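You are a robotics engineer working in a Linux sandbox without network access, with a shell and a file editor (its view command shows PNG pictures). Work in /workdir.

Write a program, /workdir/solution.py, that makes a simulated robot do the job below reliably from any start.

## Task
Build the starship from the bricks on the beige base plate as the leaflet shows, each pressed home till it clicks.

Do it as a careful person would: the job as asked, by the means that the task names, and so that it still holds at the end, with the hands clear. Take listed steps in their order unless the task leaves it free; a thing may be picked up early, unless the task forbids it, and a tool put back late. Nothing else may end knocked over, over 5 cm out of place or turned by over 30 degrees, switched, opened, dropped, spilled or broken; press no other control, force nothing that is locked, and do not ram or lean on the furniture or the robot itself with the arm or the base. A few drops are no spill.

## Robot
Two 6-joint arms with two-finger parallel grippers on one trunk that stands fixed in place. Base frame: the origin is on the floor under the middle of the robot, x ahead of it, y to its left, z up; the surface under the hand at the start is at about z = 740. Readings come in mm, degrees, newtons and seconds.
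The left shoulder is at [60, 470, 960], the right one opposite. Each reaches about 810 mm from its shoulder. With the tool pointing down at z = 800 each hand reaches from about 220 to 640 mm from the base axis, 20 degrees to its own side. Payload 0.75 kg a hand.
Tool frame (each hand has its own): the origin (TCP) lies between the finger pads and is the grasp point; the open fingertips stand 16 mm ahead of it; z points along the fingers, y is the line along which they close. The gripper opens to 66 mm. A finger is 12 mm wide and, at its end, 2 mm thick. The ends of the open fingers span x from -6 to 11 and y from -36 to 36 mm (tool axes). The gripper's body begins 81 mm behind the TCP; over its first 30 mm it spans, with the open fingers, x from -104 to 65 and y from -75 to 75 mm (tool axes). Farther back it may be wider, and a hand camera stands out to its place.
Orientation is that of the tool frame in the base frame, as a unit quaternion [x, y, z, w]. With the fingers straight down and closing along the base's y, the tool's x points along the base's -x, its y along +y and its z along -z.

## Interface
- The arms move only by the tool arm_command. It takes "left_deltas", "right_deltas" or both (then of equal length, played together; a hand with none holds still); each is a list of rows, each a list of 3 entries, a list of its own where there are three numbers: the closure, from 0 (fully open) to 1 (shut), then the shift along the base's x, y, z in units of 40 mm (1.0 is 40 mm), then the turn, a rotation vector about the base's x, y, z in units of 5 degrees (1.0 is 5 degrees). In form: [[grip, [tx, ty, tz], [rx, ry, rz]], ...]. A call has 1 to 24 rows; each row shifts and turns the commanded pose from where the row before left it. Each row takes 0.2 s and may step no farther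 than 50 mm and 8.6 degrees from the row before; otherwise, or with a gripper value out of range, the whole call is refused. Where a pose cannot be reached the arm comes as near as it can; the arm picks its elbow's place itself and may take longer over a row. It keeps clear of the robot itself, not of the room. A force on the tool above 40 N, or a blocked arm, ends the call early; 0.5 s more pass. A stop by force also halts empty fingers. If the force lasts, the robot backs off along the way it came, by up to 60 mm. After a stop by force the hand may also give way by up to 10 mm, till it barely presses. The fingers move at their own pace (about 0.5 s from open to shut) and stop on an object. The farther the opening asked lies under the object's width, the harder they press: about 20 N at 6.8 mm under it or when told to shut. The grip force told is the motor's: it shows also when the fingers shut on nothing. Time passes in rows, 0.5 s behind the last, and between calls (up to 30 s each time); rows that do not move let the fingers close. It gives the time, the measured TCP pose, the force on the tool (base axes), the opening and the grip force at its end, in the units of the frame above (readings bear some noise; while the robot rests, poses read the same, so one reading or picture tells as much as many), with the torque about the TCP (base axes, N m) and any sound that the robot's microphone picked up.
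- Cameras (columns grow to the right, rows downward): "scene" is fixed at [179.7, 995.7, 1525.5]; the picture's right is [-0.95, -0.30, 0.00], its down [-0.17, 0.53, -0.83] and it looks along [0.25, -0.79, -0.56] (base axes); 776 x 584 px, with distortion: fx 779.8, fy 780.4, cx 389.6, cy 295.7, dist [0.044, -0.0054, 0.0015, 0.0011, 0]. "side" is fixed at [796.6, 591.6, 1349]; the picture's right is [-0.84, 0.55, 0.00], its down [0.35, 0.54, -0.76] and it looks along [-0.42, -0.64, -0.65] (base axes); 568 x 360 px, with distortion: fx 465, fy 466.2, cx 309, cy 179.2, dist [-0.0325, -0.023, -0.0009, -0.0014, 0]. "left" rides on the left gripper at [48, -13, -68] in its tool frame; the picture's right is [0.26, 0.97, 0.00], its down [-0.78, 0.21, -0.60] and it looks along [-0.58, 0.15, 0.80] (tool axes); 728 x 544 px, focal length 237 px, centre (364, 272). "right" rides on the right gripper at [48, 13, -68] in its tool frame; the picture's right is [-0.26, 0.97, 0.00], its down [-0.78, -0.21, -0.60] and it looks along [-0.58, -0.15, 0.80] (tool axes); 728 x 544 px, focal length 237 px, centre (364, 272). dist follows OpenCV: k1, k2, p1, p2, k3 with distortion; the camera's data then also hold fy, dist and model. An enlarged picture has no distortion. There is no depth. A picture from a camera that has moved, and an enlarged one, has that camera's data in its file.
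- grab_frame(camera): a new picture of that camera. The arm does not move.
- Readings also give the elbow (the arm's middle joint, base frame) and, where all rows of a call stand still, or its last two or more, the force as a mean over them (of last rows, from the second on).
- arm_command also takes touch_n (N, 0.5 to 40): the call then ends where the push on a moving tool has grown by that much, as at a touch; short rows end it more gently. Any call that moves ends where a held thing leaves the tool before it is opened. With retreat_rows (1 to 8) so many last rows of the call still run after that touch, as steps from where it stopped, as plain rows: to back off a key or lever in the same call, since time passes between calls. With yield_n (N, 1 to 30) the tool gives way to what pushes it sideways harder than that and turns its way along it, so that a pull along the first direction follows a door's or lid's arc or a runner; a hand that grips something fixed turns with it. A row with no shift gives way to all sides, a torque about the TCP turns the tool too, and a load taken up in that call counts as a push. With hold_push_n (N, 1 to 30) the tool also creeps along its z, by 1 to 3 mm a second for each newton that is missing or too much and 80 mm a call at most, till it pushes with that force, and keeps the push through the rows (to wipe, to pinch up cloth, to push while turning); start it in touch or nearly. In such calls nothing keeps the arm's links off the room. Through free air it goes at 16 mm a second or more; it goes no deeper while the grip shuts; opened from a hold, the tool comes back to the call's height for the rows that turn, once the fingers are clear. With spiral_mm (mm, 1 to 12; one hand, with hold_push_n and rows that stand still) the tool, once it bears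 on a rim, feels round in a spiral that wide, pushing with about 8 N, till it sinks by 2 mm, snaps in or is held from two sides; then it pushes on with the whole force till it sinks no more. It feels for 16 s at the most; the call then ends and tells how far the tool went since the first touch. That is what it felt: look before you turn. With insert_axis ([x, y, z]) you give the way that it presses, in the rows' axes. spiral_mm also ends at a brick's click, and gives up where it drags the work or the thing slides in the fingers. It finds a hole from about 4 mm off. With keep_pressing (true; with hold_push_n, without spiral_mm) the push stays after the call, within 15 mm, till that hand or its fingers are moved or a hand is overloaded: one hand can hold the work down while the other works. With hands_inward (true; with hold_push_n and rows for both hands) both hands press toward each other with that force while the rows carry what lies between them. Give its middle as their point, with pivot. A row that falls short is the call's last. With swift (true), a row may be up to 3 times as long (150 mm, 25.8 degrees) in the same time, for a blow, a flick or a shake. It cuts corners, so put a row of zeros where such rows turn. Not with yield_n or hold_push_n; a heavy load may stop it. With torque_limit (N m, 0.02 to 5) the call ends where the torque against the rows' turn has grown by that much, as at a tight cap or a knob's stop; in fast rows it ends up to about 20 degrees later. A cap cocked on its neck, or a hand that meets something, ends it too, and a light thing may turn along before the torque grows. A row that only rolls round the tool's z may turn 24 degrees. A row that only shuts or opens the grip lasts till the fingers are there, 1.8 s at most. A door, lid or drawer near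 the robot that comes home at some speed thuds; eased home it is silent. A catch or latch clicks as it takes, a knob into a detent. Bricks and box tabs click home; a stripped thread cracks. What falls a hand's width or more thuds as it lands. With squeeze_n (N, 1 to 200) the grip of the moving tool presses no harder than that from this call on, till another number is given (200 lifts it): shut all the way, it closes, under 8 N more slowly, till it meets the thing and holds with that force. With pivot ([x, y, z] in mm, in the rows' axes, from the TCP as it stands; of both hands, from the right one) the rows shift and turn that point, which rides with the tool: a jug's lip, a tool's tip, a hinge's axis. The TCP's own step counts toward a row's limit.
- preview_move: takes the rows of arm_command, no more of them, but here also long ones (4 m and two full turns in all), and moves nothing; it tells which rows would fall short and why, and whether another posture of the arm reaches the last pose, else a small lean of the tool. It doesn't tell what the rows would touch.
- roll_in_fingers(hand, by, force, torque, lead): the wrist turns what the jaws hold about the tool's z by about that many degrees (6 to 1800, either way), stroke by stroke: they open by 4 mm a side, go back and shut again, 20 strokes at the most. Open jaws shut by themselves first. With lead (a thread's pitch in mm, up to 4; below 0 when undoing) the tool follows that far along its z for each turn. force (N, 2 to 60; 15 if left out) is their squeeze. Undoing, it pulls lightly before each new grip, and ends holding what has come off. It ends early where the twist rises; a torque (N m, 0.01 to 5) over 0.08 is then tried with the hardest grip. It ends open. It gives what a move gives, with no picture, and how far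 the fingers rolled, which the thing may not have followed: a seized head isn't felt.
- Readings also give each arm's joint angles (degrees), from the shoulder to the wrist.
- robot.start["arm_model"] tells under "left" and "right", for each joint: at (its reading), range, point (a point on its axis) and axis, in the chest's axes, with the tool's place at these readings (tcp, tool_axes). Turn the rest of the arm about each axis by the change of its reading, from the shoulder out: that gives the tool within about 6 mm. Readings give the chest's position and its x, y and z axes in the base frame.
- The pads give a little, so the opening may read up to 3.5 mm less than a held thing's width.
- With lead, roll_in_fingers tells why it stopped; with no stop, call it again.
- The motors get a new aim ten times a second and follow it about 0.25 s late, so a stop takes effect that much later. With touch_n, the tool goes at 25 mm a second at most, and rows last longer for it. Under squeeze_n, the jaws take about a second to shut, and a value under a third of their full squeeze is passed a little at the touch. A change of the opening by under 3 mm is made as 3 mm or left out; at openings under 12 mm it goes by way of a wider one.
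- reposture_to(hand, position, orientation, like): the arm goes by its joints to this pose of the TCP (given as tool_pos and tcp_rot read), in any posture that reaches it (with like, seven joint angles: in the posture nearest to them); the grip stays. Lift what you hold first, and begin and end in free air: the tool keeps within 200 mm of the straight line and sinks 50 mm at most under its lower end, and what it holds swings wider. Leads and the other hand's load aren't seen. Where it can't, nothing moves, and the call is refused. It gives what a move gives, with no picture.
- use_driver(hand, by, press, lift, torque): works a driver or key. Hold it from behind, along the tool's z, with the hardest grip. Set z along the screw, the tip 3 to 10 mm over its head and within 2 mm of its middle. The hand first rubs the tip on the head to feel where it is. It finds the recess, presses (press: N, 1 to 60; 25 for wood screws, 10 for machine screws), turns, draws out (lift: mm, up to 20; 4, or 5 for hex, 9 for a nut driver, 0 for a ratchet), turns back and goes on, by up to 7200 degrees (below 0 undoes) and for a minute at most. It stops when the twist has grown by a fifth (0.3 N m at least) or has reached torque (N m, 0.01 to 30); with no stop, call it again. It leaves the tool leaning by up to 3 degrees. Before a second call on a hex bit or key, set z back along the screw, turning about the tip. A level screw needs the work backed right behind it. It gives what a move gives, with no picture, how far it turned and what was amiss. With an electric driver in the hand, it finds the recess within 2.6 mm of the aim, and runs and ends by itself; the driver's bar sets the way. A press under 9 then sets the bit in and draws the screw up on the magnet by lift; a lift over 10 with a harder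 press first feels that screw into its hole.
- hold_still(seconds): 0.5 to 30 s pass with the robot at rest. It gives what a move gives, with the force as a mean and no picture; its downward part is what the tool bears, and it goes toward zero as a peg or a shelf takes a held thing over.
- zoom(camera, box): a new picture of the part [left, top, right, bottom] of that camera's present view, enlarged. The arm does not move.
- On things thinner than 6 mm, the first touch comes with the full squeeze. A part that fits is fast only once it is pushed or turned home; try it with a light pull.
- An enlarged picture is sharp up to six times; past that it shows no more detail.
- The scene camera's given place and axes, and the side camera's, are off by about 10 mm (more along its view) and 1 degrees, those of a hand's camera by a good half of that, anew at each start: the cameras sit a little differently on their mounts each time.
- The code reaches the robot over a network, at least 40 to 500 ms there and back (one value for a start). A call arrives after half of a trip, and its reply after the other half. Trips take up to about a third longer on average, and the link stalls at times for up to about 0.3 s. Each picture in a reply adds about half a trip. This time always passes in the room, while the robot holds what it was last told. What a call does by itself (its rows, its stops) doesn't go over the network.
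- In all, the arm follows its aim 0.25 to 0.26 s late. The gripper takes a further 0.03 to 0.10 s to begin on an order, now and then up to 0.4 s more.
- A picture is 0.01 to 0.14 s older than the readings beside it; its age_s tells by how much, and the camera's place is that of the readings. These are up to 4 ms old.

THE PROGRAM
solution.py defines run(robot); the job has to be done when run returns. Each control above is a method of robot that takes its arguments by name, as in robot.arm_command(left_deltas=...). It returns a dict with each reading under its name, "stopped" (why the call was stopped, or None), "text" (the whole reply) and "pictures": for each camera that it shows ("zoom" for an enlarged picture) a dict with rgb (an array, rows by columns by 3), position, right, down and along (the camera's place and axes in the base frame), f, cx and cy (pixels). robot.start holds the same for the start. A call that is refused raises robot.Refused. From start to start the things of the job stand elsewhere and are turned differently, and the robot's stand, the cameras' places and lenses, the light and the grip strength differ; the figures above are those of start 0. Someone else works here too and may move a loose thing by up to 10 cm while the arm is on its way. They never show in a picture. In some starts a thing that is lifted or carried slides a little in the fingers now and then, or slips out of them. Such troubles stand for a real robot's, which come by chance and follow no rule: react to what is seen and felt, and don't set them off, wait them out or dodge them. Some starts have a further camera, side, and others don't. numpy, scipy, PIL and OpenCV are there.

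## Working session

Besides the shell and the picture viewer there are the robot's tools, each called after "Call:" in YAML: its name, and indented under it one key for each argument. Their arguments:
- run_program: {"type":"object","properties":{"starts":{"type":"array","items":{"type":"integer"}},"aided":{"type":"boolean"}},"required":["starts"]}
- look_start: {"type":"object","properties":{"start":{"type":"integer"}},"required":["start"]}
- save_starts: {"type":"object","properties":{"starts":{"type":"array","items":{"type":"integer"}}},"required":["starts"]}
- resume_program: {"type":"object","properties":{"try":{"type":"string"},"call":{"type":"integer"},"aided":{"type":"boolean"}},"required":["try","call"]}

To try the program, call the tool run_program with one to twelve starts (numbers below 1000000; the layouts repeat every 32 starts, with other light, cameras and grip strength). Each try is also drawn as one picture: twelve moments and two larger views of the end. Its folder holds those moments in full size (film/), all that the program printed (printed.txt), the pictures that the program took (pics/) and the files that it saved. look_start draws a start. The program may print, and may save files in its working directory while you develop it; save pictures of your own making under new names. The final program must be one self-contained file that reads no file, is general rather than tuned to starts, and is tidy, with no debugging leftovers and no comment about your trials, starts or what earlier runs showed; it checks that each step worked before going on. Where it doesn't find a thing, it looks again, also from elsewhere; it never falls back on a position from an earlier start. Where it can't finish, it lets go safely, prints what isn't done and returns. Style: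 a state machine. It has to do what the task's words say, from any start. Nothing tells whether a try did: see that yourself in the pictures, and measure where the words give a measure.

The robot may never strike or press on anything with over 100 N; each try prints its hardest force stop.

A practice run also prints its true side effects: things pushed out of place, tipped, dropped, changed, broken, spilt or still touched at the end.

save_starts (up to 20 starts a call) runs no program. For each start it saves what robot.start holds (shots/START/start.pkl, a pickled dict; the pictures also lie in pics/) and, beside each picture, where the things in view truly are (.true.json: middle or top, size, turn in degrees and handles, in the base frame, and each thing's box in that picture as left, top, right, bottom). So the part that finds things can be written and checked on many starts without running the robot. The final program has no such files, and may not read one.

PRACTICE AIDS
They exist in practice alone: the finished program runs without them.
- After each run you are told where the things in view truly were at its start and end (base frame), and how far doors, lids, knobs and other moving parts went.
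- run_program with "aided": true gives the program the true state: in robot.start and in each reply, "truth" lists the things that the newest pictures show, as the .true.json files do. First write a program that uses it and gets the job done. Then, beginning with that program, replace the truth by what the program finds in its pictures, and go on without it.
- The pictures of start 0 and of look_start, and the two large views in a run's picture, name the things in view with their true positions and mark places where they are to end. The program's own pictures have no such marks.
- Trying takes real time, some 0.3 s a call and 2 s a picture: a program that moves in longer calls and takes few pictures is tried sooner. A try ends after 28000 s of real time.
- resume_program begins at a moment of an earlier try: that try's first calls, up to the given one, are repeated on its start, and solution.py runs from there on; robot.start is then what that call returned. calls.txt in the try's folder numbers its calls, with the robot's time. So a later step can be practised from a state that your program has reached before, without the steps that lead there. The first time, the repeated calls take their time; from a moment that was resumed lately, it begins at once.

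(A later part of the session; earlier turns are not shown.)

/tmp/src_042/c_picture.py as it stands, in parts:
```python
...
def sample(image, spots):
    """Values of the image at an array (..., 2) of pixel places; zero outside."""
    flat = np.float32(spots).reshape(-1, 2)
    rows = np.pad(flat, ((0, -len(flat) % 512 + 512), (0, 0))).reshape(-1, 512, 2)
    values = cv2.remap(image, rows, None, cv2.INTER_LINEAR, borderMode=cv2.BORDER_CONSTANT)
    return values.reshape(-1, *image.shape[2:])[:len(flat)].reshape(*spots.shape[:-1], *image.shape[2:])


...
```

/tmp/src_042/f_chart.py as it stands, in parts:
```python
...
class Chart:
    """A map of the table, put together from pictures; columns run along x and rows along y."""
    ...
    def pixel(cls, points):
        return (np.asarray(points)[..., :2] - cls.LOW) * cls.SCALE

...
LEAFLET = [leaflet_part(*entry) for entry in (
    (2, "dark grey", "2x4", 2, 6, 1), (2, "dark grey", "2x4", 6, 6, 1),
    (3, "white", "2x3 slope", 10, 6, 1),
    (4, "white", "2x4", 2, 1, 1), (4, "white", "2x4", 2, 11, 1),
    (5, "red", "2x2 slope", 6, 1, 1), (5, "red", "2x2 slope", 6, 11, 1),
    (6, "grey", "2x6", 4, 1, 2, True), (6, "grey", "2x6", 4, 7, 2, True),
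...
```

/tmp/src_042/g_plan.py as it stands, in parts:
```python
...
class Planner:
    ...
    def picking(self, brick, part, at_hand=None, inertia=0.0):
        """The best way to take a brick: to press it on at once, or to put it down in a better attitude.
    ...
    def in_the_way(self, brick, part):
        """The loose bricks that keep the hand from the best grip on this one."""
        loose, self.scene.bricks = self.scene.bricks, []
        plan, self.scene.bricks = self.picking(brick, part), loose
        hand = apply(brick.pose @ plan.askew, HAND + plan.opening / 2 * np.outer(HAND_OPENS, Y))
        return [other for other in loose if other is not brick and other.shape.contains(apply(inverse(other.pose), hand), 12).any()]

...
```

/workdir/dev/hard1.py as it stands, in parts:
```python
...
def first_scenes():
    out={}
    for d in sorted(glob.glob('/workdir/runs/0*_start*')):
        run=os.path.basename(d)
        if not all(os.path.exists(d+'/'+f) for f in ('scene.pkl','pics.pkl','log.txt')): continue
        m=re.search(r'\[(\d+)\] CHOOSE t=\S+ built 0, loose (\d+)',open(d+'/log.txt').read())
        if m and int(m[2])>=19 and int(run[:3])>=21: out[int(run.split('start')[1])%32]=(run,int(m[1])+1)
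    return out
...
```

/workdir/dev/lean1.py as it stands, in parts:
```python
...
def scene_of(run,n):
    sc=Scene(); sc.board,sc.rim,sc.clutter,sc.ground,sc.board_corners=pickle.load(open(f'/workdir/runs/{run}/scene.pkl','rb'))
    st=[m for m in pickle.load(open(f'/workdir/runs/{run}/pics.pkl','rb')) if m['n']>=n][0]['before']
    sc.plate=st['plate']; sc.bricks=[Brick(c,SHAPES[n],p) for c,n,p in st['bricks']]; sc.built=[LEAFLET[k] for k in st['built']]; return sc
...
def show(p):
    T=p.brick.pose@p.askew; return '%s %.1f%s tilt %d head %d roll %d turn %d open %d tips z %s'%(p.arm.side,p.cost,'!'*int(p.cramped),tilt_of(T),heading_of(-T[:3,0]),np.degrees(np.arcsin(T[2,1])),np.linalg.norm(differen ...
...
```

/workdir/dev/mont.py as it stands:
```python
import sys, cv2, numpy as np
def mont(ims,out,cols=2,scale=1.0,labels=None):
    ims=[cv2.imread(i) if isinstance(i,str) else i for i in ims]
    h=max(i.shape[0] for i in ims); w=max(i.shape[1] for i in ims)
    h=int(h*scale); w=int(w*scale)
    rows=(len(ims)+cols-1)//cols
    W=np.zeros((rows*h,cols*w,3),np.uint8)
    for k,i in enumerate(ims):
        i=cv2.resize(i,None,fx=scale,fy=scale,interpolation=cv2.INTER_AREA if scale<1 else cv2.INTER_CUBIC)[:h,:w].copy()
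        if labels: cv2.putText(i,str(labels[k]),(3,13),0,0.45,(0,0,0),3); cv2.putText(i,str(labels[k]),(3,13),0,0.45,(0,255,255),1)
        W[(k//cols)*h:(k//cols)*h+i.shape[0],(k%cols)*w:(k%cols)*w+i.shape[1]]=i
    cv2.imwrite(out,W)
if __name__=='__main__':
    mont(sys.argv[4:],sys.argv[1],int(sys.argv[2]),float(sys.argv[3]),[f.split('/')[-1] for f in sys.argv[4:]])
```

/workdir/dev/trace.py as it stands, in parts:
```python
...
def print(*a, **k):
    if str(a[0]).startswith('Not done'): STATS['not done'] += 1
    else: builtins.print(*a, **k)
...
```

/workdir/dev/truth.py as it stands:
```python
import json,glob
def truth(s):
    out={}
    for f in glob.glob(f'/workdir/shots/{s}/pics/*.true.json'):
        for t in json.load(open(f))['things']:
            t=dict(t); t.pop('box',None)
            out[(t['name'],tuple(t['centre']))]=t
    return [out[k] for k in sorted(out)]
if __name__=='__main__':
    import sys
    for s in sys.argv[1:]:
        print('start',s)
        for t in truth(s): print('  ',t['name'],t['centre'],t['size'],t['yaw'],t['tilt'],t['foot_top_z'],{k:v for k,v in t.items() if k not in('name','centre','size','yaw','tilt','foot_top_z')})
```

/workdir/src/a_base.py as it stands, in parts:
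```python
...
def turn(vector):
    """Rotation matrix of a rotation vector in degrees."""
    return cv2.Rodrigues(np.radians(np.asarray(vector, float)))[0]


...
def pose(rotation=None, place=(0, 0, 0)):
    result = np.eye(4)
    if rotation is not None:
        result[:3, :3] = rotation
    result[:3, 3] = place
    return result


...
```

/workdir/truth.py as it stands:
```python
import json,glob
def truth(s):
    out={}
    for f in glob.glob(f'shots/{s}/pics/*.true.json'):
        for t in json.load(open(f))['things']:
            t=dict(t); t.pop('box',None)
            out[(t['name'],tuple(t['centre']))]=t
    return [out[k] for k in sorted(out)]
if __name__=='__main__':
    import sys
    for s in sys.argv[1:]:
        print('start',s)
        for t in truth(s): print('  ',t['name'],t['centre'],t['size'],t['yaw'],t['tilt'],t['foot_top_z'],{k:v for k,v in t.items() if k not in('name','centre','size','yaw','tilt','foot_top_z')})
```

```bash
cd /workdir; cat src/f_chart.py
```

```text
# ---------------------------------------------------------------------------
# The table seen from above
# ---------------------------------------------------------------------------

RIM_WIDTH = 6.0


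class Chart:
    """A map of the table, put together from pictures; columns run along x and rows along y."""
    LOW, HIGH, SCALE = np.array([190, -680]), np.array([790, 680]), 1.5

    def __init__(self):
        size = np.int32((self.HIGH - self.LOW) * self.SCALE)[::-1]
        self.rgb = np.zeros((*size, 3), np.float32)
        self.inside, self.edges, self.corners = np.zeros((3, *size), np.float32)

    @classmethod
    def pixel(cls, points):
        return (np.asarray(points)[..., :2] - cls.LOW) * cls.SCALE

    @classmethod
    def place(cls, pixels):
        return np.asarray(pixels) / cls.SCALE + cls.LOW

    def filled(self, points, margin=0.0):
        """The mask of the outline around some points."""
        mask, outline = np.zeros(self.inside.shape, np.uint8), cv2.convexHull(np.int32(self.pixel(points)))
        cv2.polylines(cv2.fillConvexPoly(mask, outline, 1), [outline], True, 1, int(2 * margin * self.SCALE) + 1)
        return mask > 0

    def add(self, picture, middle):
        """Takes in the colours around a place, how much edge there is, and how much of it turns corners."""
        low, high = (np.clip((middle[:2] + k * np.array([150, 230])) // 2 * 2, self.LOW, self.HIGH) for k in (-1, 1))
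        flat = from_above(picture, low, high, BOARD_Z, self.SCALE)
        column, row = np.int32(self.pixel(low))
        part = np.s_[row:row + flat.size[1], column:column + flat.size[0]]
        inside = cv2.distanceTransform(np.pad(flat.free, 1), cv2.DIST_L2, 3)[1:-1, 1:-1]
        gx, gy = flat.slopes()
        xx, xy, yy = (gx * gx).sum(2), (gx * gy).sum(2), (gy * gy).sum(2)
        weight = (inside > 3) * belief(np.sqrt(np.maximum(xx + yy - 6, 0)) / 1.5) / np.maximum(xx + yy, 1e-6)
        xx, xy, yy = (cv2.GaussianBlur(np.float32(v * weight), (0, 0), 5 * self.SCALE) for v in (xx, xy, yy))
        better = inside > self.inside[part]
        self.rgb[part][better], self.edges[part][better] = flat.rgb[better], (xx + yy)[better]
        self.inside[part] = np.maximum(self.inside[part], inside)
        self.corners[part] = np.maximum(self.corners[part], (xx + yy) / 2 - np.hypot((xx - yy) / 2, xy))

    def board(self):
        """The pose and half sizes of the green board; None if it isn't there."""
        green = np.uint8(is_green(cv2.GaussianBlur(self.rgb, (0, 0), 1.0)))
        outlines = cv2.findContours(cv2.morphologyEx(green, cv2.MORPH_OPEN, disc(9)), cv2.RETR_EXTERNAL,
                                    cv2.CHAIN_APPROX_NONE)[0]
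        if not outlines:
            return None
        outline = np.float32(self.place(max(outlines, key=cv2.contourArea)[:, 0]))
        middle, sides, angle = cv2.minAreaRect(outline)

        def misfits(values):
            local = (outline - values[:2]) @ turn(Z * values[2])[:2, :2]
            return (np.abs(local) - values[3:]).max(1)

        values = least_squares(misfits, [*middle, angle, *np.divide(sides, 2) - 1], loss="cauchy").x
        quarters = round(values[2] / 90)
        return (pose(turn(Z * (values[2] - 90 * quarters)), (*values[:2], BOARD_Z)),
                np.roll(values[3:], quarters) + RIM_WIDTH + 0.5)

    def clutter(self, board_corners):
        """The mask of all that is large and neither the board nor bare table."""
        board, seen = self.filled(board_corners, 6), self.inside > 0
        smooth = cv2.GaussianBlur(self.rgb, (0, 0), 2.0)
        brightness = smooth.sum(2) + 1
        hue = smooth / brightness[..., None]
        around = self.filled(board_corners, 45) & ~board & seen
        bare = ((np.abs(hue - np.median(hue[around], axis=0)).max(2) < 0.045) & (self.edges < 0.15)
                & (brightness > 0.45 * np.median(brightness[around])))
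        other = np.uint8(~bare & ~board)[::3, ::3]
        for operation, size in ((cv2.MORPH_CLOSE, 5), (cv2.MORPH_OPEN, 27), (cv2.MORPH_CLOSE, 27), (cv2.MORPH_DILATE, 9)):
            other = cv2.morphologyEx(other, operation, disc(size))
        _, labels, stats, _ = cv2.connectedComponentsWithStats(other)
        large = other & (stats[:, cv2.CC_STAT_AREA] > 2500)[labels]
        return (cv2.resize(large, board.shape[::-1], interpolation=cv2.INTER_NEAREST) > 0) & ~board

    def spots(self, ignored, least):
        """The places where something small seems to lie, the clearest first."""
        response = cv2.GaussianBlur(np.minimum(self.corners, 0.25) * ~ignored, (0, 0), 6.5 * self.SCALE)
        rows, columns = np.nonzero((response == cv2.dilate(response, disc(15 * self.SCALE))) & (response > least))
        order = np.argsort(-response[rows, columns])
        return [self.place((columns[k], rows[k])) for k in order]


class Relief:
    """The heights of what stands around a place, to tell where there is room for the hand."""
    RADIUS = 170
    MARGINS, PENALTIES = (0.0, 1.4, 3.4), (30.0, 5.0, 1.5)

    def __init__(self, ground, middle, solids):
        half = int(self.RADIUS * Chart.SCALE)
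        column, row = np.int32(Chart.pixel(middle))
        self.corner = np.array([column - half, row - half])
        shift = np.float32([[1, 0, -self.corner[0]], [0, 1, -self.corner[1]]])
        self.heights = cv2.warpAffine(ground, shift, (2 * half, 2 * half), flags=cv2.INTER_NEAREST,
                                      borderMode=cv2.BORDER_REPLICATE)
        for shape, where in solids:
            self.raise_by(shape, where)
        self.widened = [cv2.dilate(self.heights, disc(2 * margin * Chart.SCALE + 1)) for margin in self.MARGINS]

    def raise_by(self, shape, where):
        pixels = Chart.pixel(apply(where, shape.extremes)) - self.corner
        low, high = (np.int32(v).clip(0, len(self.heights)) for v in (pixels.min(0), pixels.max(0) + 2))
        if (high <= low).any():
            return
        grid = Chart.place(np.dstack(np.meshgrid(*map(np.arange, low, high))) + self.corner)
        normals = shape.outer[:, :3] @ where[:3, :3].T
        beside = grid @ normals[:, :2].T + shape.outer[:, 3] - normals @ where[:3, 3]
        upward = normals[:, 2] > 0.05
        top = (-beside[..., upward] / normals[upward, 2]).min(2)
        within = (beside + top[..., None] * normals[:, 2]).max(2) < 0.2
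        part = self.heights[low[1]:high[1], low[0]:high[0]]
        part[within] = np.maximum(part, top)[within]

    def gaps(self, points, heights):
        pixels = np.int32(Chart.pixel(points) - self.corner + 0.5).clip(0, len(heights) - 1)
        return points[..., 2] - heights[pixels[..., 1], pixels[..., 0]]

    def costs(self, tools, openings):
        """For each pose of the tool, how badly the hand fits in; below 20 it touches nothing."""
        local = HAND + np.reshape(openings, (-1, 1, 1)) / 2 * HAND_OPENS[:, None] * Y
        points = local @ tools[:, :3, :3].transpose(0, 2, 1) + tools[:, None, :3, 3]
        depths = np.array([(HAND_MARGINS - self.gaps(points, heights)).max(1) for heights in self.widened])
        return self.PENALTIES @ depths.clip(0, 1.5) + 5 * np.maximum(depths[0] - 1.5, 0)

    def drop(self, points):
        """How far a body with these points would sink till it rests."""
        return self.gaps(points, cv2.erode(self.heights, disc(7))).min()


# ---------------------------------------------------------------------------
# The starship, and what is known of the table
# ---------------------------------------------------------------------------


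@dataclass(eq=False)
class Part:
    step: int
    colour: str
    shape: Solid
    cell: np.ndarray        # its pose on the plate

    def __str__(self):
        return f"the {self.colour} {self.shape.name} of step {self.step}"


def leaflet_part(step, colour, name, column, row, level, across=False):
    """A part by its first column and row of studs. The nose points toward higher columns."""
    shape = SHAPES[name]
    studs = np.array((2, shape.length) if across else (shape.length, 2))
    middle = (np.array([column, row]) + studs / 2 - PLATE_STUDS / 2) * PITCH
    return Part(step, colour, shape, pose(turn(Z * 90 * across), (*middle, (level - 0.5) * HEIGHT)))


LEAFLET = [leaflet_part(*entry) for entry in (
    (2, "dark grey", "2x4", 2, 6, 1), (2, "dark grey", "2x4", 6, 6, 1),
    (3, "white", "2x3 slope", 10, 6, 1),
    (4, "white", "2x4", 2, 1, 1), (4, "white", "2x4", 2, 11, 1),
    (5, "red", "2x2 slope", 6, 1, 1), (5, "red", "2x2 slope", 6, 11, 1),
    (6, "grey", "2x6", 4, 1, 2, True), (6, "grey", "2x6", 4, 7, 2, True),
    (7, "white", "2x3", 6, 6, 2), (7, "black", "2x2", 2, 6, 2),
    (8, "white", "2x2 slope", 9, 6, 2),
    (9, "black", "round", 2, 1, 2), (9, "black", "round", 2, 11, 2),
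    (10, "red", "2x4", 3, 6, 3),
    (11, "blue", "2x2 slope", 7, 6, 3),
    (12, "red", "2x2 slope", 4, 1, 3), (12, "red", "2x2 slope", 4, 11, 3),
    (13, "white", "2x3 slope", 3, 6, 4),
)]


@dataclass(eq=False)
class Brick:
    """A loose brick."""
    colour: str
    shape: Solid
    pose: np.ndarray
    share: float = 1.0
    lead: float = 0.0                               # by how much its colour has fitted better than any other
    moves: int = 0                                  # how often it has been put down
    failed: list = field(default_factory=list)      # tool poses at which a grip on it has failed


def same_kind(a, b):
    return a.shape is b.shape and a.colour == b.colour


def fit_brick(picture, brick, guess, blockers):
    """A known brick's pose near a guess. Dark bricks look a little too small, and so too far away."""
    fit = fit_pose(picture, [(brick.shape, np.eye(4))], guess, [3] * 3 + [4] * 3, [2, 1.2, 0.8, 0.5, 0.4, 0.3], blockers)
    shrink = {"black": 0.03, "dark grey": 0.022}.get(brick.colour, 0.0) / picture.scale_at(guess[:3, 3])
    fit.pose = shifted(fit.pose, shrink * (picture.eye - fit.pose[:3, 3]))
    return fit


def colour_misfits(picture, shape, where):
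    """For each colour of the set, how unlike it the brick at this pose looks (3 is wholly unlike). Its sides may
    lie in shade and the lamp's glare may whiten most of its top, so the darker parts of the top count."""
    body, scale = [apply(where, shape.corners)], picture.scale_at(where[:3, 3])
    inside = picture.covered(body, -0.7 * scale) & (picture.free > 0)
    around = picture.rgb[picture.covered(body, 22 * scale) & ~picture.covered(body, 6 * scale) & (picture.free > 0)]
    rays = picture.ray(np.argwhere(inside)[:, ::-1]) @ where[:3, :3]
    on_top = shape.faces_met(apply(inverse(where), picture.eye), rays) @ where[2, :3] > 0.6
    if min(on_top.sum(), len(around)) < 20:
        return {part.colour: 3.0 for part in LEAFLET}
    inner = picture.rgb[inside].clip(1)
    board, (r, g, b) = is_green(around), inner.T
    paper = 1.85 * np.median(around[board, 1]) if board.mean() > 0.4 else np.percentile(around[~board, 1], 60)
    light = np.percentile(g[on_top], 70 if where[2, 2] < -0.6 else 10) / max(paper, 1)
    pink = (np.percentile(r * b / g ** 2, 85) - 1.07) * 16 * (np.median(r) > 150)
    red = np.clip(max((np.percentile(r / g, 85) - 1.6) * 3 * (np.median(r) > 45), pink), 0, 3)
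    blue = np.clip((np.percentile(b / r, 70) - 1.1) * 4, 0, 1)
    ground = 8 * ((is_green(inner) | (b < 0.8 * g) & (r < 1.6 * g)) & (g > 0.45 * paper))[on_top].mean()

    def outside(low, high):
        return ground + red + min(4 * max(low - light, light - high, 0), 1.5)

    return {"red": ground + 3 - red, "white": outside(0.72, 9) + blue, "grey": outside(0.15, 0.85),
            "dark grey": outside(0, 0.6), "black": outside(0, 0.42), "blue": outside(0.35, 9) + 1 - blue}


def colour_of(shape, misfits, known):
    """The colour that fits best, and its lead. What was seen before counts too, as glare can whiten any colour."""
    colours = {part.colour: misfits[part.colour] for part in LEAFLET if part.shape is shape}
    if known is not None and known.shape is shape:
        if known.lead > 1 and min(colours, key=colours.get) == "white":
            return known.colour, known.lead
        colours[known.colour] -= known.lead
    best, *others = sorted(colours, key=colours.get)
    return best, min([colours[other] - colours[best] for other in others] + [1.6])


class Scene:
    """The board, the plate with what is built on it, and the loose bricks."""

    def __init__(self):
        self.plate, self.built, self.bricks = None, [], []
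        self.ground = np.full_like(Chart().inside, BOARD_Z)
        self.board = self.board_corners = self.rim = self.clutter = None

    def take_over(self, chart):
        """Takes the board and the large things around it from a chart of the whole table."""
        found = chart.board()
        if found is None:
            return
        board, half = found
        corners = apply(board, box_corners((*-half, 0), (*half, 0))[::2])
        self.board, self.clutter, self.board_corners = chart.filled(corners), chart.clutter(corners), corners
        self.rim = cv2.morphologyEx(np.uint8(self.board), cv2.MORPH_GRADIENT, disc(3)) > 0
        rows, columns = np.indices(self.board.shape)
        depth = (Chart.place(np.dstack([columns, rows])) - board[:2, 3]) @ board[:2, 0]
        standing = self.clutter & (depth > -half[0])
        rise = 1.45 * cv2.distanceTransform(np.uint8(standing), cv2.DIST_L2, 3) / Chart.SCALE
        rise = np.minimum(rise, np.where(depth > half[0] + 30, 300, 80))
        self.ground = np.float32(np.where(self.board, BOARD_Z, TABLE_Z + rise))

    def parts(self, *more):
        """The plate and what is built, as solids with their poses on the plate."""
        return [(PLATE, np.eye(4))] + [(part.shape, part.cell) for part in (*self.built, *more)]

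    def blockers(self):
        """What is built, as things that block the view."""
        return [(part.shape, self.plate @ part.cell, 0.3) for part in self.built]

    def solids(self, without=None):
        """All bricks, built or loose, with their poses in the base frame."""
        return ([(part.shape, levelled(self.plate) @ part.cell) for part in self.built]
                + [(brick.shape, brick.pose) for brick in self.bricks if brick is not without])

    def relief(self, middle, without=None):
        return Relief(self.ground, middle, [(PLATE, levelled(self.plate))] + self.solids(without))

    def ceiling(self, points):
        """The height above which a hand passes over everything at these places."""
        tallest = max([apply(where, shape.extremes)[:, 2].max() for shape, where in self.solids()] + [BOARD_Z + 25])
        return np.maximum(sample(self.ground, Chart.pixel(points)), tallest)

    def on_ground(self, place):
        """About where the middle of a brick is that lies at this place."""
        return np.r_[place[:2], np.clip(sample(self.ground, Chart.pixel([place[:2]]))[0], TABLE_Z, BOARD_Z) + 5.5]

    def on_top(self, place):
        """The same for a brick that lies on whatever else is there."""
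        relief = self.relief(place)
        return np.r_[place[:2], place[2] - relief.gaps(place, relief.heights) + 5.5]

    def taken(self, margin=0.0):
        """The mask of the chart that the plate and the bricks cover."""
        chart = Chart()
        return np.any([chart.filled(apply(where, shape.corners), margin)
                       for shape, where in [(PLATE, self.plate)] + self.solids()], axis=0)

    def explains(self, spot):
        """Whether a known brick lies at this spot."""
        return any(brick.shape.contains(apply(inverse(brick.pose), np.r_[spot[:2], brick.pose[2, 3]]), 5.0)
                   for brick in self.bricks)

    def surplus(self, kind):
        """How many more bricks of a kind are on record than are still to be built."""
        needed = sum(same_kind(kind, part) for part in LEAFLET if part not in self.built)
        return sum(same_kind(kind, brick) for brick in self.bricks) - needed

    def missing(self):
        return list(dict.fromkeys(part.shape for part in LEAFLET if self.surplus(part) < 0))

    def on_plate(self, brick):
        return np.abs(apply(inverse(self.plate) @ brick.pose, brick.shape.corners)[:, :2]).max(1).min() < PLATE_HALF - 5

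    def away_from_neighbour(self, part):
        """The direction on the plate away from the built part that a part abuts; zero if there is none."""
        own = apply(part.cell, part.shape.corners)
        for other in self.built:
            corners = apply(other.cell, other.shape.corners)
            gaps = np.maximum(own.min(0) - corners.max(0), corners.min(0) - own.max(0))
            if gaps[:2].max() < 1 and np.sort(gaps)[1] < -1 and gaps[2] < -1:
                return (gaps > 0) * np.sign(part.cell[:3, 3] - other.cell[:3, 3])
        return np.zeros(3)

    def strays(self, picture):
        """The spots where something lies on the plate that isn't built there."""
        view = picture.overhead(self.plate, 60, 2.0)
        bare = view.covered([apply(self.plate, PLATE.corners)], -4) & (view.free > 0)
        bare &= ~view.covered([apply(self.plate @ where, shape.extremes) for shape, where in self.parts()[1:]], 3)
        smooth = cv2.GaussianBlur(view.rgb, (0, 0), 3.0)
        brightness = smooth.sum(2) + 1
        hue = smooth / brightness[..., None]
        odd = ((np.abs(hue - np.median(hue[bare], axis=0)).max(2) > 0.04) | (brightness < 0.45 * np.median(brightness[bare])))
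        middles = cv2.connectedComponentsWithStats(cv2.morphologyEx(np.uint8(odd & bare), cv2.MORPH_OPEN, disc(11)))[3]
        return [view.on_level(middle, self.plate[2, 3] + 6) for middle in middles[1:]]

    def free_spots(self):
        """Places where a brick can be put down, and how much level room (mm) there is around each."""
        free = np.uint8(~(self.taken() | self.clutter | self.rim))
        room = cv2.distanceTransform(free, cv2.DIST_L2, 3)[::18, ::18] / Chart.SCALE
        rows, columns = np.nonzero(room > 20)
        places = np.c_[Chart.place(18 * np.c_[columns, rows]), self.ground[18 * rows, 18 * columns]]
        return places, room[rows, columns]

    def identify(self, picture, spot, reach, known=None, leaning=()):
        """The brick that the picture shows within reach of a spot, or None. 'known' is the one expected there;
        'leaning' are the shapes that are worth a search in all attitudes."""
        matcher, expected = Matcher(picture, spot, reach, self.solids(known)), known and known.shape
        unmoved = matcher.refine(expected, known.pose, (3.0, 1.8, 1.2, 0.8, 0.5, 0.4)) if known else Fit(spot)
        (shape, fit), fits = matcher.search(leaning), matcher.fits
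        if not fit.sure and unmoved.share > 0.55 and unmoved.weakest > max(fit.weakest, 0.45):
            shape, fit, fits = expected, unmoved, {expected: unmoved}
        misfits = colour_misfits(matcher.fine, shape, fit.pose)

        def worth(part):
            """Seen end on, a longer brick fits as well as the expected one."""
            own = fits[part.shape]
            return own.score - 8 * misfits[part.colour] + 25 * (part.shape is expected and own.weakest > 0.75)

        kind = max((part for part in LEAFLET if part.shape in fits), key=worth)
        shape, fit = kind.shape, fits[kind.shape]
        if not (fit.sure or shape in leaning and fit.share > (0.5 if shape is expected else 0.58) and fit.weakest > 0.35):
            return None
        if misfits[kind.colour] > 2.5 or part_in_view(picture, shape, fit.pose, matcher.others) < 0.4:
            return None
        colour, lead = colour_of(shape, misfits, known)
        brick = Brick(colour, shape, fit.pose, fit.share, lead)
        return None if self.on_plate(brick) and self.seen_through(picture, brick) else brick

    def seen_through(self, picture, brick):
        """Whether the plate and what is built show where this brick would hide them."""
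        body, parts = [apply(brick.pose, brick.shape.extremes)], self.parts()
        plate = track_plate(picture.without(body, 0.3), parts, self.plate, 3.0).pose
        behind = picture.masked(picture.free & picture.covered(body, -picture.scale_at(brick.pose[:3, 3])))
        return rate_pose(behind, parts, plate).share > 0.5

    def rested(self, brick, eye):
        """The brick's pose, laid flat if it nearly is, and moved along the line of sight till it rests."""
        rotation, place = brick.pose[:3, :3], brick.pose[:3, 3]
        down = rotation @ near_downs(brick.shape, -rotation[2])[0]
        if angle_between(down, -Z) < 10:
            rotation = turn_onto(down, -Z) @ rotation
        drop = self.relief(place).drop(apply(pose(rotation, place), brick.shape.outline))
        sight = place - eye
        return pose(rotation, place - sight * drop / sight[2] * (abs(drop) < 0.03 * np.linalg.norm(sight) + 1))

    def fallen(self, brick):
        """The pose in which a brick that is let go comes to rest."""
        rotation, place = at_rest(brick.shape, brick.pose[:3, :3]), brick.pose[:3, 3]
        return pose(rotation, place - Z * self.relief(place).drop(apply(pose(rotation, place), brick.shape.outline)))
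```

```bash
cd /workdir/dev; python3 mont.py /tmp/v.png 4 0.5 $(for n in 095 182 185 187 189 191 212 214 255 259 262 357 473 498 325 287; do echo ../runs/044_start301/pics/${n}_zoom.png; done)
```

```text
(no output)
```

View /tmp/v.png

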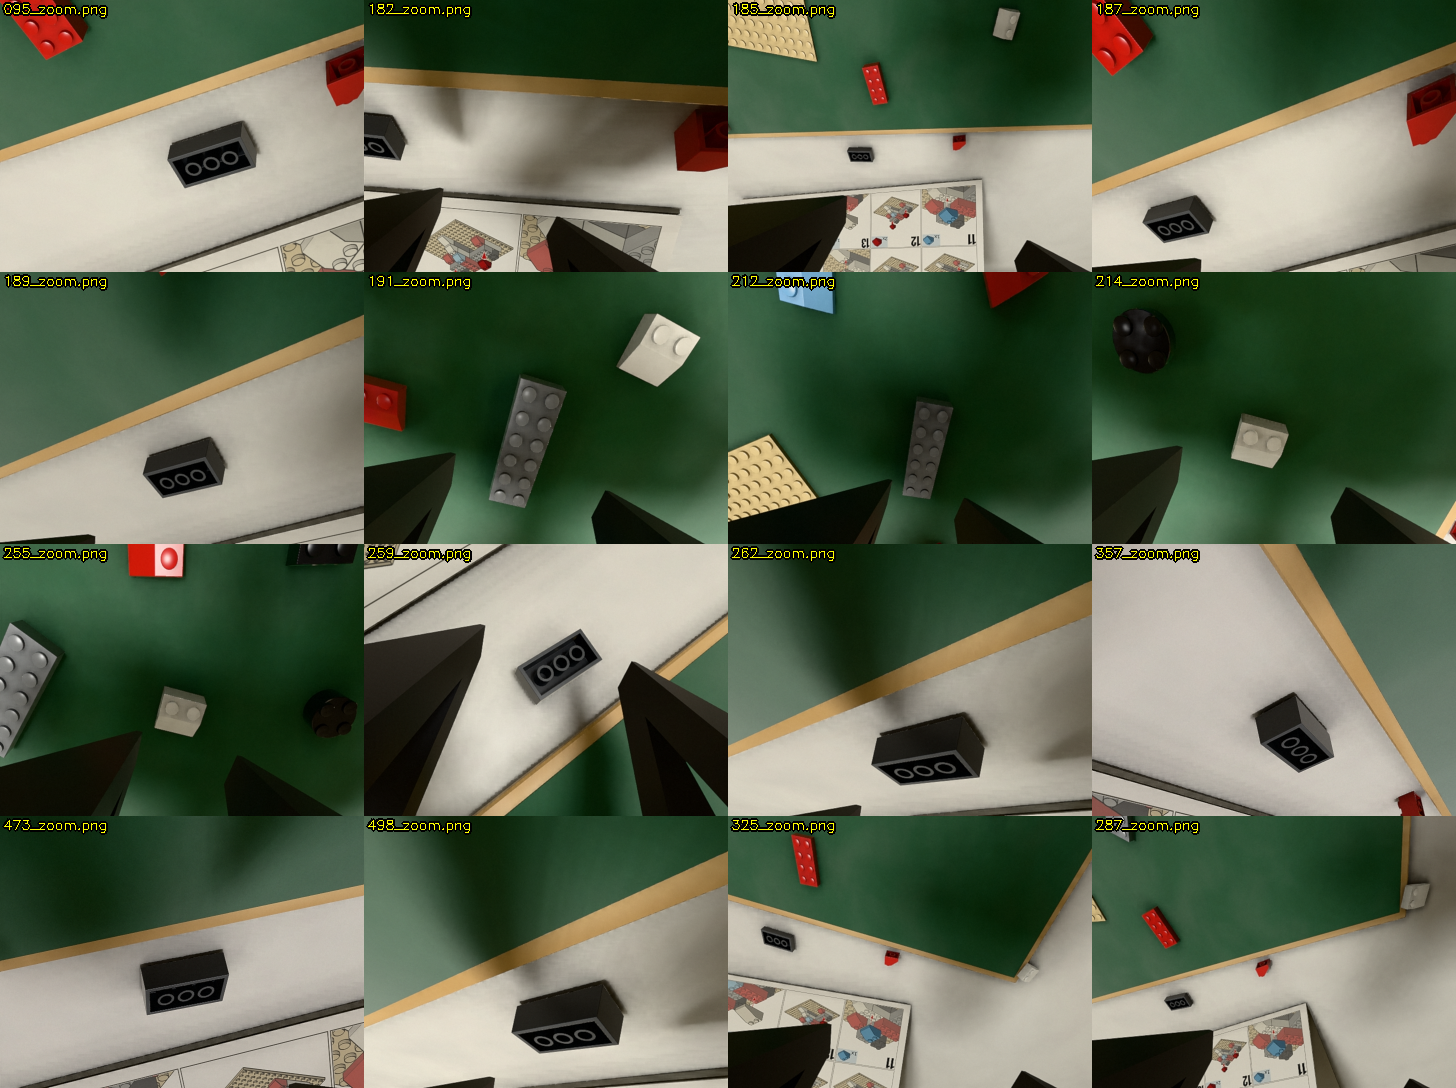

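```bash
cd /workdir; ls runs | grep -E "^04[0-3]" | tr '\n' ' '; ls runs/041_start205 2>/dev/null; cat dev/env.py; cat dev/hard2.py; cat dev/snap.py; cat dev/mkresume.py; cat dev/_resume.py | cut -c1-200 | head -50
```

```text
040_start79 041_start192 041_start193 041_start195 041_start196 041_start200 041_start201 041_start202 041_start203 041_start204 041_start207 041_start210 041_start212 042_start213 042_start214 042_start215 042_start216 042_start217 042_start218 042_start219 042_start220 042_start221 042_start222 042_start223 042_start224 043_start215 import glob, pickle, json, time, sys, os
for _f in sorted(glob.glob(os.environ.get('SRC','/workdir/src')+'/*.py')): exec(compile(open(_f).read(),_f,'exec'))
from data import load
from mont import mont
from truth import truth
np.set_printoptions(precision=2,suppress=True,linewidth=170)
def campose(c):
    return pose(Rotation.from_matrix(np.array([c['right'],c['down'],c['along']]).T).as_matrix(),c['position'])
def pic_of(e):
    c=e['cam']; return Picture(cv2.imread(e['file'])[...,::-1].copy(),c['f'],(c['cx']-0.5,c['cy']-0.5),campose(c))
def reading(e):
    h=e['side']; return pose(Rotation.from_quat(e['last'][h+'_tcp_rot']).as_matrix(),e['last'][h+'_tool_pos'])
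def draw(pic,parts,where,im=None,col=(255,0,255),blockers=(),gain=1):
    if im is None: im=np.clip(np.float32(pic.rgb[...,::-1])*gain,0,255).astype(np.uint8).copy()
    P=visible_edges(pic,parts,where,blockers)[0]
    for u in pic.project(apply(where,P)):
        x,y=np.round(u).astype(int)
        if 0<=x<im.shape[1] and 0<=y<im.shape[0]: im[y,x]=col; im[y,min(x+1,im.shape[1]-1)]=col
    return im
def run_pics(folder):
    metas=pickle.load(open(folder+'/pics.pkl','rb')); files=sorted(glob.glob(folder+'/pics/*_zoom.png'),key=lambda f:int(os.path.basename(f).split('_')[0]))
    for m,f in zip(metas,files): m['file']=f
    return metas
def picture_of(m):
    p=Picture(brightened(cv2.imread(m['file'])[...,::-1]),m['focal'],m['centre'],m['camera'])
    return p.without([apply(m["tool"],finger_corners(m["opening"],k,65.0)) for k in (-1,1)],0.5)
    for side in (-1,1):
        c=p.project(apply(m['tool'],finger_corners(m['opening'],side,45.0))); o=cv2.convexHull(np.int32(c.clip(-9999,9999)))
        cv2.fillConvexPoly(p.free,o,0); cv2.polylines(p.free,[o],True,0,int(p.focal/60)+1)
    return p
def fingers_of(m): return [(Solid(finger_corners(m['opening'],s,45.0),spacing=99),m['tool'],0.5) for s in (-1,1)]
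def shape_named(n):
    return next(s for s in SHAPES.values() if s.form+str(s.length)==n)
"""Plays the order of picks through on each layout's first scene and lists the hard ones."""
from hard1 import *
S=first_scenes()
for k in ([int(a) for a in sys.argv[1:]] or sorted(S)):
    sc=scene_of(*S[k]); pl=Planner(sc,arms); rows=[]
    while len(sc.built)<19:
        left=[p for p in LEAFLET if p not in sc.built]
        plans=[(pl.picking(b,None),p) for p in left for b in sc.bricks if p.step==left[0].step and same_kind(b,p)]
        if not plans: rows.append('     no brick for %s'%left[0]); sc.built.append(left[0]); continue
        p,part=min(plans,key=lambda e:e[0].cost); b=p.brick
        if p.cost>42 or p.cramped: rows.append('     step %d %s %s %s down %s: %s'%(part.step,b.colour,b.shape.name,b.pose[:3,3].round(),(-b.pose[2,:3]).round(1),show(p).split(' tips')[0]))
        sc.bricks.remove(b); sc.built.append(part)
    if rows: print(k,S[k]); print('\n'.join(rows),flush=True)


# ---- development only: snapshots of the state, for resuming ----
import io, zlib, base64, pickle
BIG = ('ground', 'board', 'rim', 'clutter')
def freeze(b):
    special = {id(b.arm.robot): ('robot',), id(PLATE): ('plate',), **{id(s): ('shape', n) for n, s in SHAPES.items()}, **{id(p): ('part', k) for k, p in enumerate(LEAFLET)},
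               **{id(getattr(b.scene, n)): ('big', n) for n in BIG if getattr(b.scene, n) is not None}, **{id(a.lens.rgb): ('rgb', a.lens.rgb.shape) for a in b.arms},
               **{id(a.lens.free): ('free', a.lens.free.shape) for a in b.arms}, **{id(a.reply): ('reply',) for a in b.arms}}
    class P(pickle.Pickler):
        def persistent_id(self, o):
            if isinstance(o, type) and globals().get(o.__name__) is o and o is not Counter: return ('cls', o.__name__)
            return special.get(id(o))
    f = io.BytesIO(); P(f, 4).dump(b); return f.getvalue()
def thaw(data, big, robot):
    class U(pickle.Unpickler):
        def persistent_load(self, p):
            k = p[0]
            return (robot if k == 'robot' else PLATE if k == 'plate' else SHAPES[p[1]] if k == 'shape' else LEAFLET[p[1]] if k == 'part' else big[p[1]] if k == 'big' else
                    np.zeros(p[1], np.uint8) if k == 'rgb' else np.ones(p[1], np.uint8) if k == 'free' else dict(robot.start, stopped=None) if k == 'reply' else globals()[p[1]])
    return U(io.BytesIO(data)).load()
"""mkresume.py RUN_START CALL [first state]: writes dev/_resume.py"""
from env import *
exec(open('/workdir/dev/snap.py').read())
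run_,call=sys.argv[1],int(sys.argv[2]); folder='/workdir/runs/'+run_; first=sys.argv[3] if len(sys.argv)>3 else None
if os.path.exists(folder+'/snaps.pkl'):
    snaps,big=pickle.load(open(folder+'/snaps.pkl','rb')); name,data=snaps[call]; big=pickle.loads(zlib.decompress(big))
else:
    class R: start=pickle.load(open('/workdir/shots/%s/start.pkl'%run_.split('start')[1],'rb'))
    b=Builder(R()); metas=[m for m in pickle.load(open(folder+'/pics.pkl','rb'))]; moves=pickle.load(open(folder+'/moves.pkl','rb'))
    m=[m for m in metas if m['n']<=call][-1]; after=next(k for k in metas if k['n']>call)['before']
    for a in b.arms:
        last=[k for k in metas if k['n']<=call and k['side']==a.side][-1]; mv=[k for k in moves if k['n']<=call and k['side']==a.side][-1]
        a.offsets=[k for k in metas if k['side']==a.side][-1]['offsets']; a.mount=last['mount']; a.joints=last['joints']; a.aim=mv['aim']; a.slack.state=mv['slack']; a.opening=last['opening']; a.set_opening(a.opening)
        if a.side==m['side']: b.arm=a
    s=b.scene; s.board,s.rim,s.clutter,s.ground,s.board_corners=pickle.load(open(folder+'/scene.pkl','rb'))
    s.plate=after['plate']; s.built=[LEAFLET[k] for k in after['built']]; s.bricks=[Brick(c,SHAPES[n],p) for c,n,p in after['bricks']]; b.held,b.cell=after['held'],after['cell']; b.home=levelled(s.plate); b.corner=CORNERS[0]
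    c,n,p=after['brick']; part=min((q for q in LEAFLET if q.shape.name==n),key=lambda q:np.linalg.norm(q.cell[:3,3]-b.cell[:3,3]))
    b.plan=Plan(b.arm,Brick(c,SHAPES[n],p),part,inverse(b.held),inverse(b.held),24,0,False)
    name,data,big=first,freeze(b),{n:getattr(s,n) for n in BIG}
open('/workdir/dev/_resume.py','w').write('\nRESUME_CALL, FIRST = %d, %r\nRESUME = %r\n'%(call,first,base64.b64encode(zlib.compress(pickle.dumps((name,data,big)))).decode()))
print(name,len(data),os.path.getsize('/workdir/dev/_resume.py'))

RESUME_CALL, FIRST = 579, 'pull_test'
RESUME = 'eJzsnQd0VOXahem9KSigiDQBaSIgLYEzJHvmVHqRKgQISSAQSKGD9BoRISDSpIk0KVIEBCZUadKU3pv0pjSp/+xMQO/9ATNeUZm8Weu5CZOZyTl77/nOt2de1+2VYtTKUknivqJTRAa0bR/jl9v1714pRmV9dHPyFqERMdGp/aJCQlsGhscMiKn5du+YHj
```

Call:
save_starts:
  starts: [301]

```text
shots/301: start.pkl, pics/000_scene.true.json, pics/000_right.true.json, pics/000_left.true.json, pics/000_side.true.json
```

```bash
cd /workdir; cat dev/hard1.py; ls runs | grep -E "start(13|45|77|109|141|173|205)$"; sed -n 1,12p /dev/null; cd dev; python3 - <<'EOF'
from hard1 import *
S=first_scenes(); print(S.get(13))
EOF
```

```text
"""For each layout: the scene at the first choose of its latest run, and the picking costs of its bricks."""
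from lean1 import *
import glob,os,re
def first_scenes():
    out={}
    for d in sorted(glob.glob('/workdir/runs/0*_start*')):
        run=os.path.basename(d)
        if not all(os.path.exists(d+'/'+f) for f in ('scene.pkl','pics.pkl','log.txt')): continue
        m=re.search(r'\[(\d+)\] CHOOSE t=\S+ built 0, loose (\d+)',open(d+'/log.txt').read())
        if m and int(m[2])>=19 and int(run[:3])>=21: out[int(run.split('start')[1])%32]=(run,int(m[1])+1)
    return out
if __name__=='__main__':
    S=first_scenes(); print('no scene for',[k for k in range(32) if k not in S]); scenes={}
    for k in sorted(S):
        try: sc=scene_of(*S[k])
        except Exception as e: print(k,S[k],'ERR',repr(e)); continue
        pl=Planner(sc,arms); rows=[]
        for b in sc.bricks:
            if np.linalg.norm(b.pose[:3,3]-min(arms,key=lambda a:np.linalg.norm(b.pose[:3,3]-a.chain.shoulder)).chain.shoulder)<660 and b.pose[2,2]>0.99 and b.pose[2,3]>750: continue
            p=pl.picking(b,None)
            if p.cost>32: rows.append('     %s %s %s down %s: %s'%(b.colour,b.shape.name,b.pose[:3,3].round(),(-b.pose[2,:3]).round(1),show(p).split(' tips')[0]))
        print(k,S[k]); print('\n'.join(rows)) if rows else None
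006_start13
007_start13
008_start13
011_start13
014_start13
015_start13
021_start13
022_start13
023_start13
024_start13
025_start13
026_start13
027_start13
030_start45
032_start45
034_start45
035_start77
036_start77
037_start109
038_start45
039_start141
('039_start141', 108)
```

```bash
cd /workdir; cat dev/lean1.py | head -40; cd dev; cat > far1.py <<'EOF'
from hard1 import *
sc=scene_of('039_start141',108); pl=Planner(sc,arms)
print(sc.board_corners.round())
for b in sc.bricks:
    if b.pose[0,3]>560: print(b.colour,b.shape.name,b.pose[:3,3].round(),b.pose[2,:3].round(1))
b=min(sc.bricks,key=lambda b:np.linalg.norm(b.pose[:2,3]-(636,66)))
part=LEAFLET[1]
for y in (66,30,10,-4,-30):
  for x in (628,635,642):
    b.pose=pose(turn(Z*88)@turn(X*180),(x,y,746.6))
    t=time.time(); p=pl.picking(b,part); print(x,y,show(p),p.cramped,[o.colour+o.shape.name for o in pl.in_the_way(b,part)] if p.cramped else '', round(time.time()-t,1))
print(sample(sc.ground,Chart.pixel([[x,-4] for x in range(590,720,5)])).round())
EOF
python3 far1.py
```

```text
from env import *
start=pickle.load(open('/workdir/shots/6/start.pkl','rb'))
class R: start=start
arms=[Arm(R,s,Counter()) for s in ('left','right')]
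def scene_of(run,n):
    sc=Scene(); sc.board,sc.rim,sc.clutter,sc.ground,sc.board_corners=pickle.load(open(f'/workdir/runs/{run}/scene.pkl','rb'))
    st=[m for m in pickle.load(open(f'/workdir/runs/{run}/pics.pkl','rb')) if m['n']>=n][0]['before']
    sc.plate=st['plate']; sc.bricks=[Brick(c,SHAPES[n],p) for c,n,p in st['bricks']]; sc.built=[LEAFLET[k] for k in st['built']]; return sc
def tilt_of(T): return np.degrees(np.arctan2(-T[2, 0], -T[2, 2]))
def show(p):
    T=p.brick.pose@p.askew; return '%s %.1f%s tilt %d head %d roll %d turn %d open %d tips z %s'%(p.arm.side,p.cost,'!'*int(p.cramped),tilt_of(T),heading_of(-T[:3,0]),np.degrees(np.arcsin(T[2,1])),np.linalg.norm(difference(p.held,p.askew)[3:]),p.opening,[apply(T,finger_corners(p.opening,s)[:4])[:,2].min().round(1) for s in (-1,1)])
if __name__=='__main__':
    sc=scene_of('032_start44',1352); pl=Planner(sc,arms); b=sc.bricks[0]; print(b.pose, sc.board_corners)
    for RAISE in (0,0.03,0.06,0.1):
        t=time.time(); print(RAISE,show(pl.picking(b,LEAFLET[-1])),time.time()-t)
[[ 341. -356.  749.]
 [ 334.  282.  749.]
 [ 610. -353.  749.]
 [ 603.  285.  749.]]
white 2x4 [ 585. -173.  754.] [-0.  0.  1.]
dark grey 2x4 [634.  72. 746.] [-0.  0. -1.]
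red 2x2 slope [617. 134. 748.] [-0.  1.  0.]
white 2x3 slope [589. 295. 750.] [-0.4 -0.1  0.9]
628 66 left 45.7 tilt 40 head -17 roll 0 turn 14 open 44 tips z [np.float64(743.9), np.float64(743.9)] False  0.2
635 66 left 55.9 tilt 40 head -17 roll 0 turn 14 open 44 tips z [np.float64(743.9), np.float64(743.9)] False  0.5
642 66 left 67.4 tilt 40 head -17 roll 0 turn 14 open 44 tips z [np.float64(742.7), np.float64(742.7)] False  0.2
628 30 left 100.4 tilt 40 head -47 roll 0 turn 45 open 41 tips z [np.float64(746.8), np.float64(746.8)] False  0.2
635 30 left 148.4! tilt 45 head -47 roll 0 turn 45 open 41 tips z [np.float64(743.9), np.float64(743.9)] True ['red2x4', 'red2x2 slope'] 0.3
642 30 left 183.1! tilt 50 head -47 roll 0 turn 45 open 41 tips z [np.float64(747.2), np.float64(747.2)] True ['red2x2 slope'] 0.3
628 10 left 183.2! tilt 50 head -47 roll 0 turn 45 open 41 tips z [np.float64(747.2), np.float64(747.2)] True [] 0.3
635 10 left 192.9! tilt 50 head -47 roll 0 turn 45 open 41 tips z [np.float64(745.9), np.float64(745.9)] True ['red2x4', 'red2x2 slope'] 0.3
642 10 left inf tilt -35 head -137 roll 0 turn 45 open 41 tips z [np.float64(742.3), np.float64(742.3)] False  0.2
628 -4 right 191.3! tilt 50 head 43 roll 0 turn 45 open 41 tips z [np.float64(746.2), np.float64(746.2)] True [] 0.3
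635 -4 right 196.6! tilt 50 head 43 roll 0 turn 45 open 41 tips z [np.float64(745.9), np.float64(745.9)] True [] 0.3
642 -4 left inf tilt -35 head -137 roll 0 turn 45 open 41 tips z [np.float64(742.3), np.float64(742.3)] False  0.2
628 -30 right 98.1 tilt 40 head 43 roll 0 turn 45 open 41 tips z [np.float64(747.3), np.float64(747.3)] False  0.2
635 -30 right 97.2 tilt 40 head 43 roll 0 turn 45 open 41 tips z [np.float64(744.0), np.float64(744.0)] False  0.2
642 -30 right 184.9! tilt 50 head 43 roll 0 turn 45 open 41 tips z [np.float64(746.2), np.float64(746.2)] True ['white2x4'] 0.3
[749. 749. 749. 749. 740. 740. 740. 740. 740. 740. 740. 740. 740. 740. 740. 740. 741. 748. 755. 762. 769. 776. 782. 789. 796. 803.]
```

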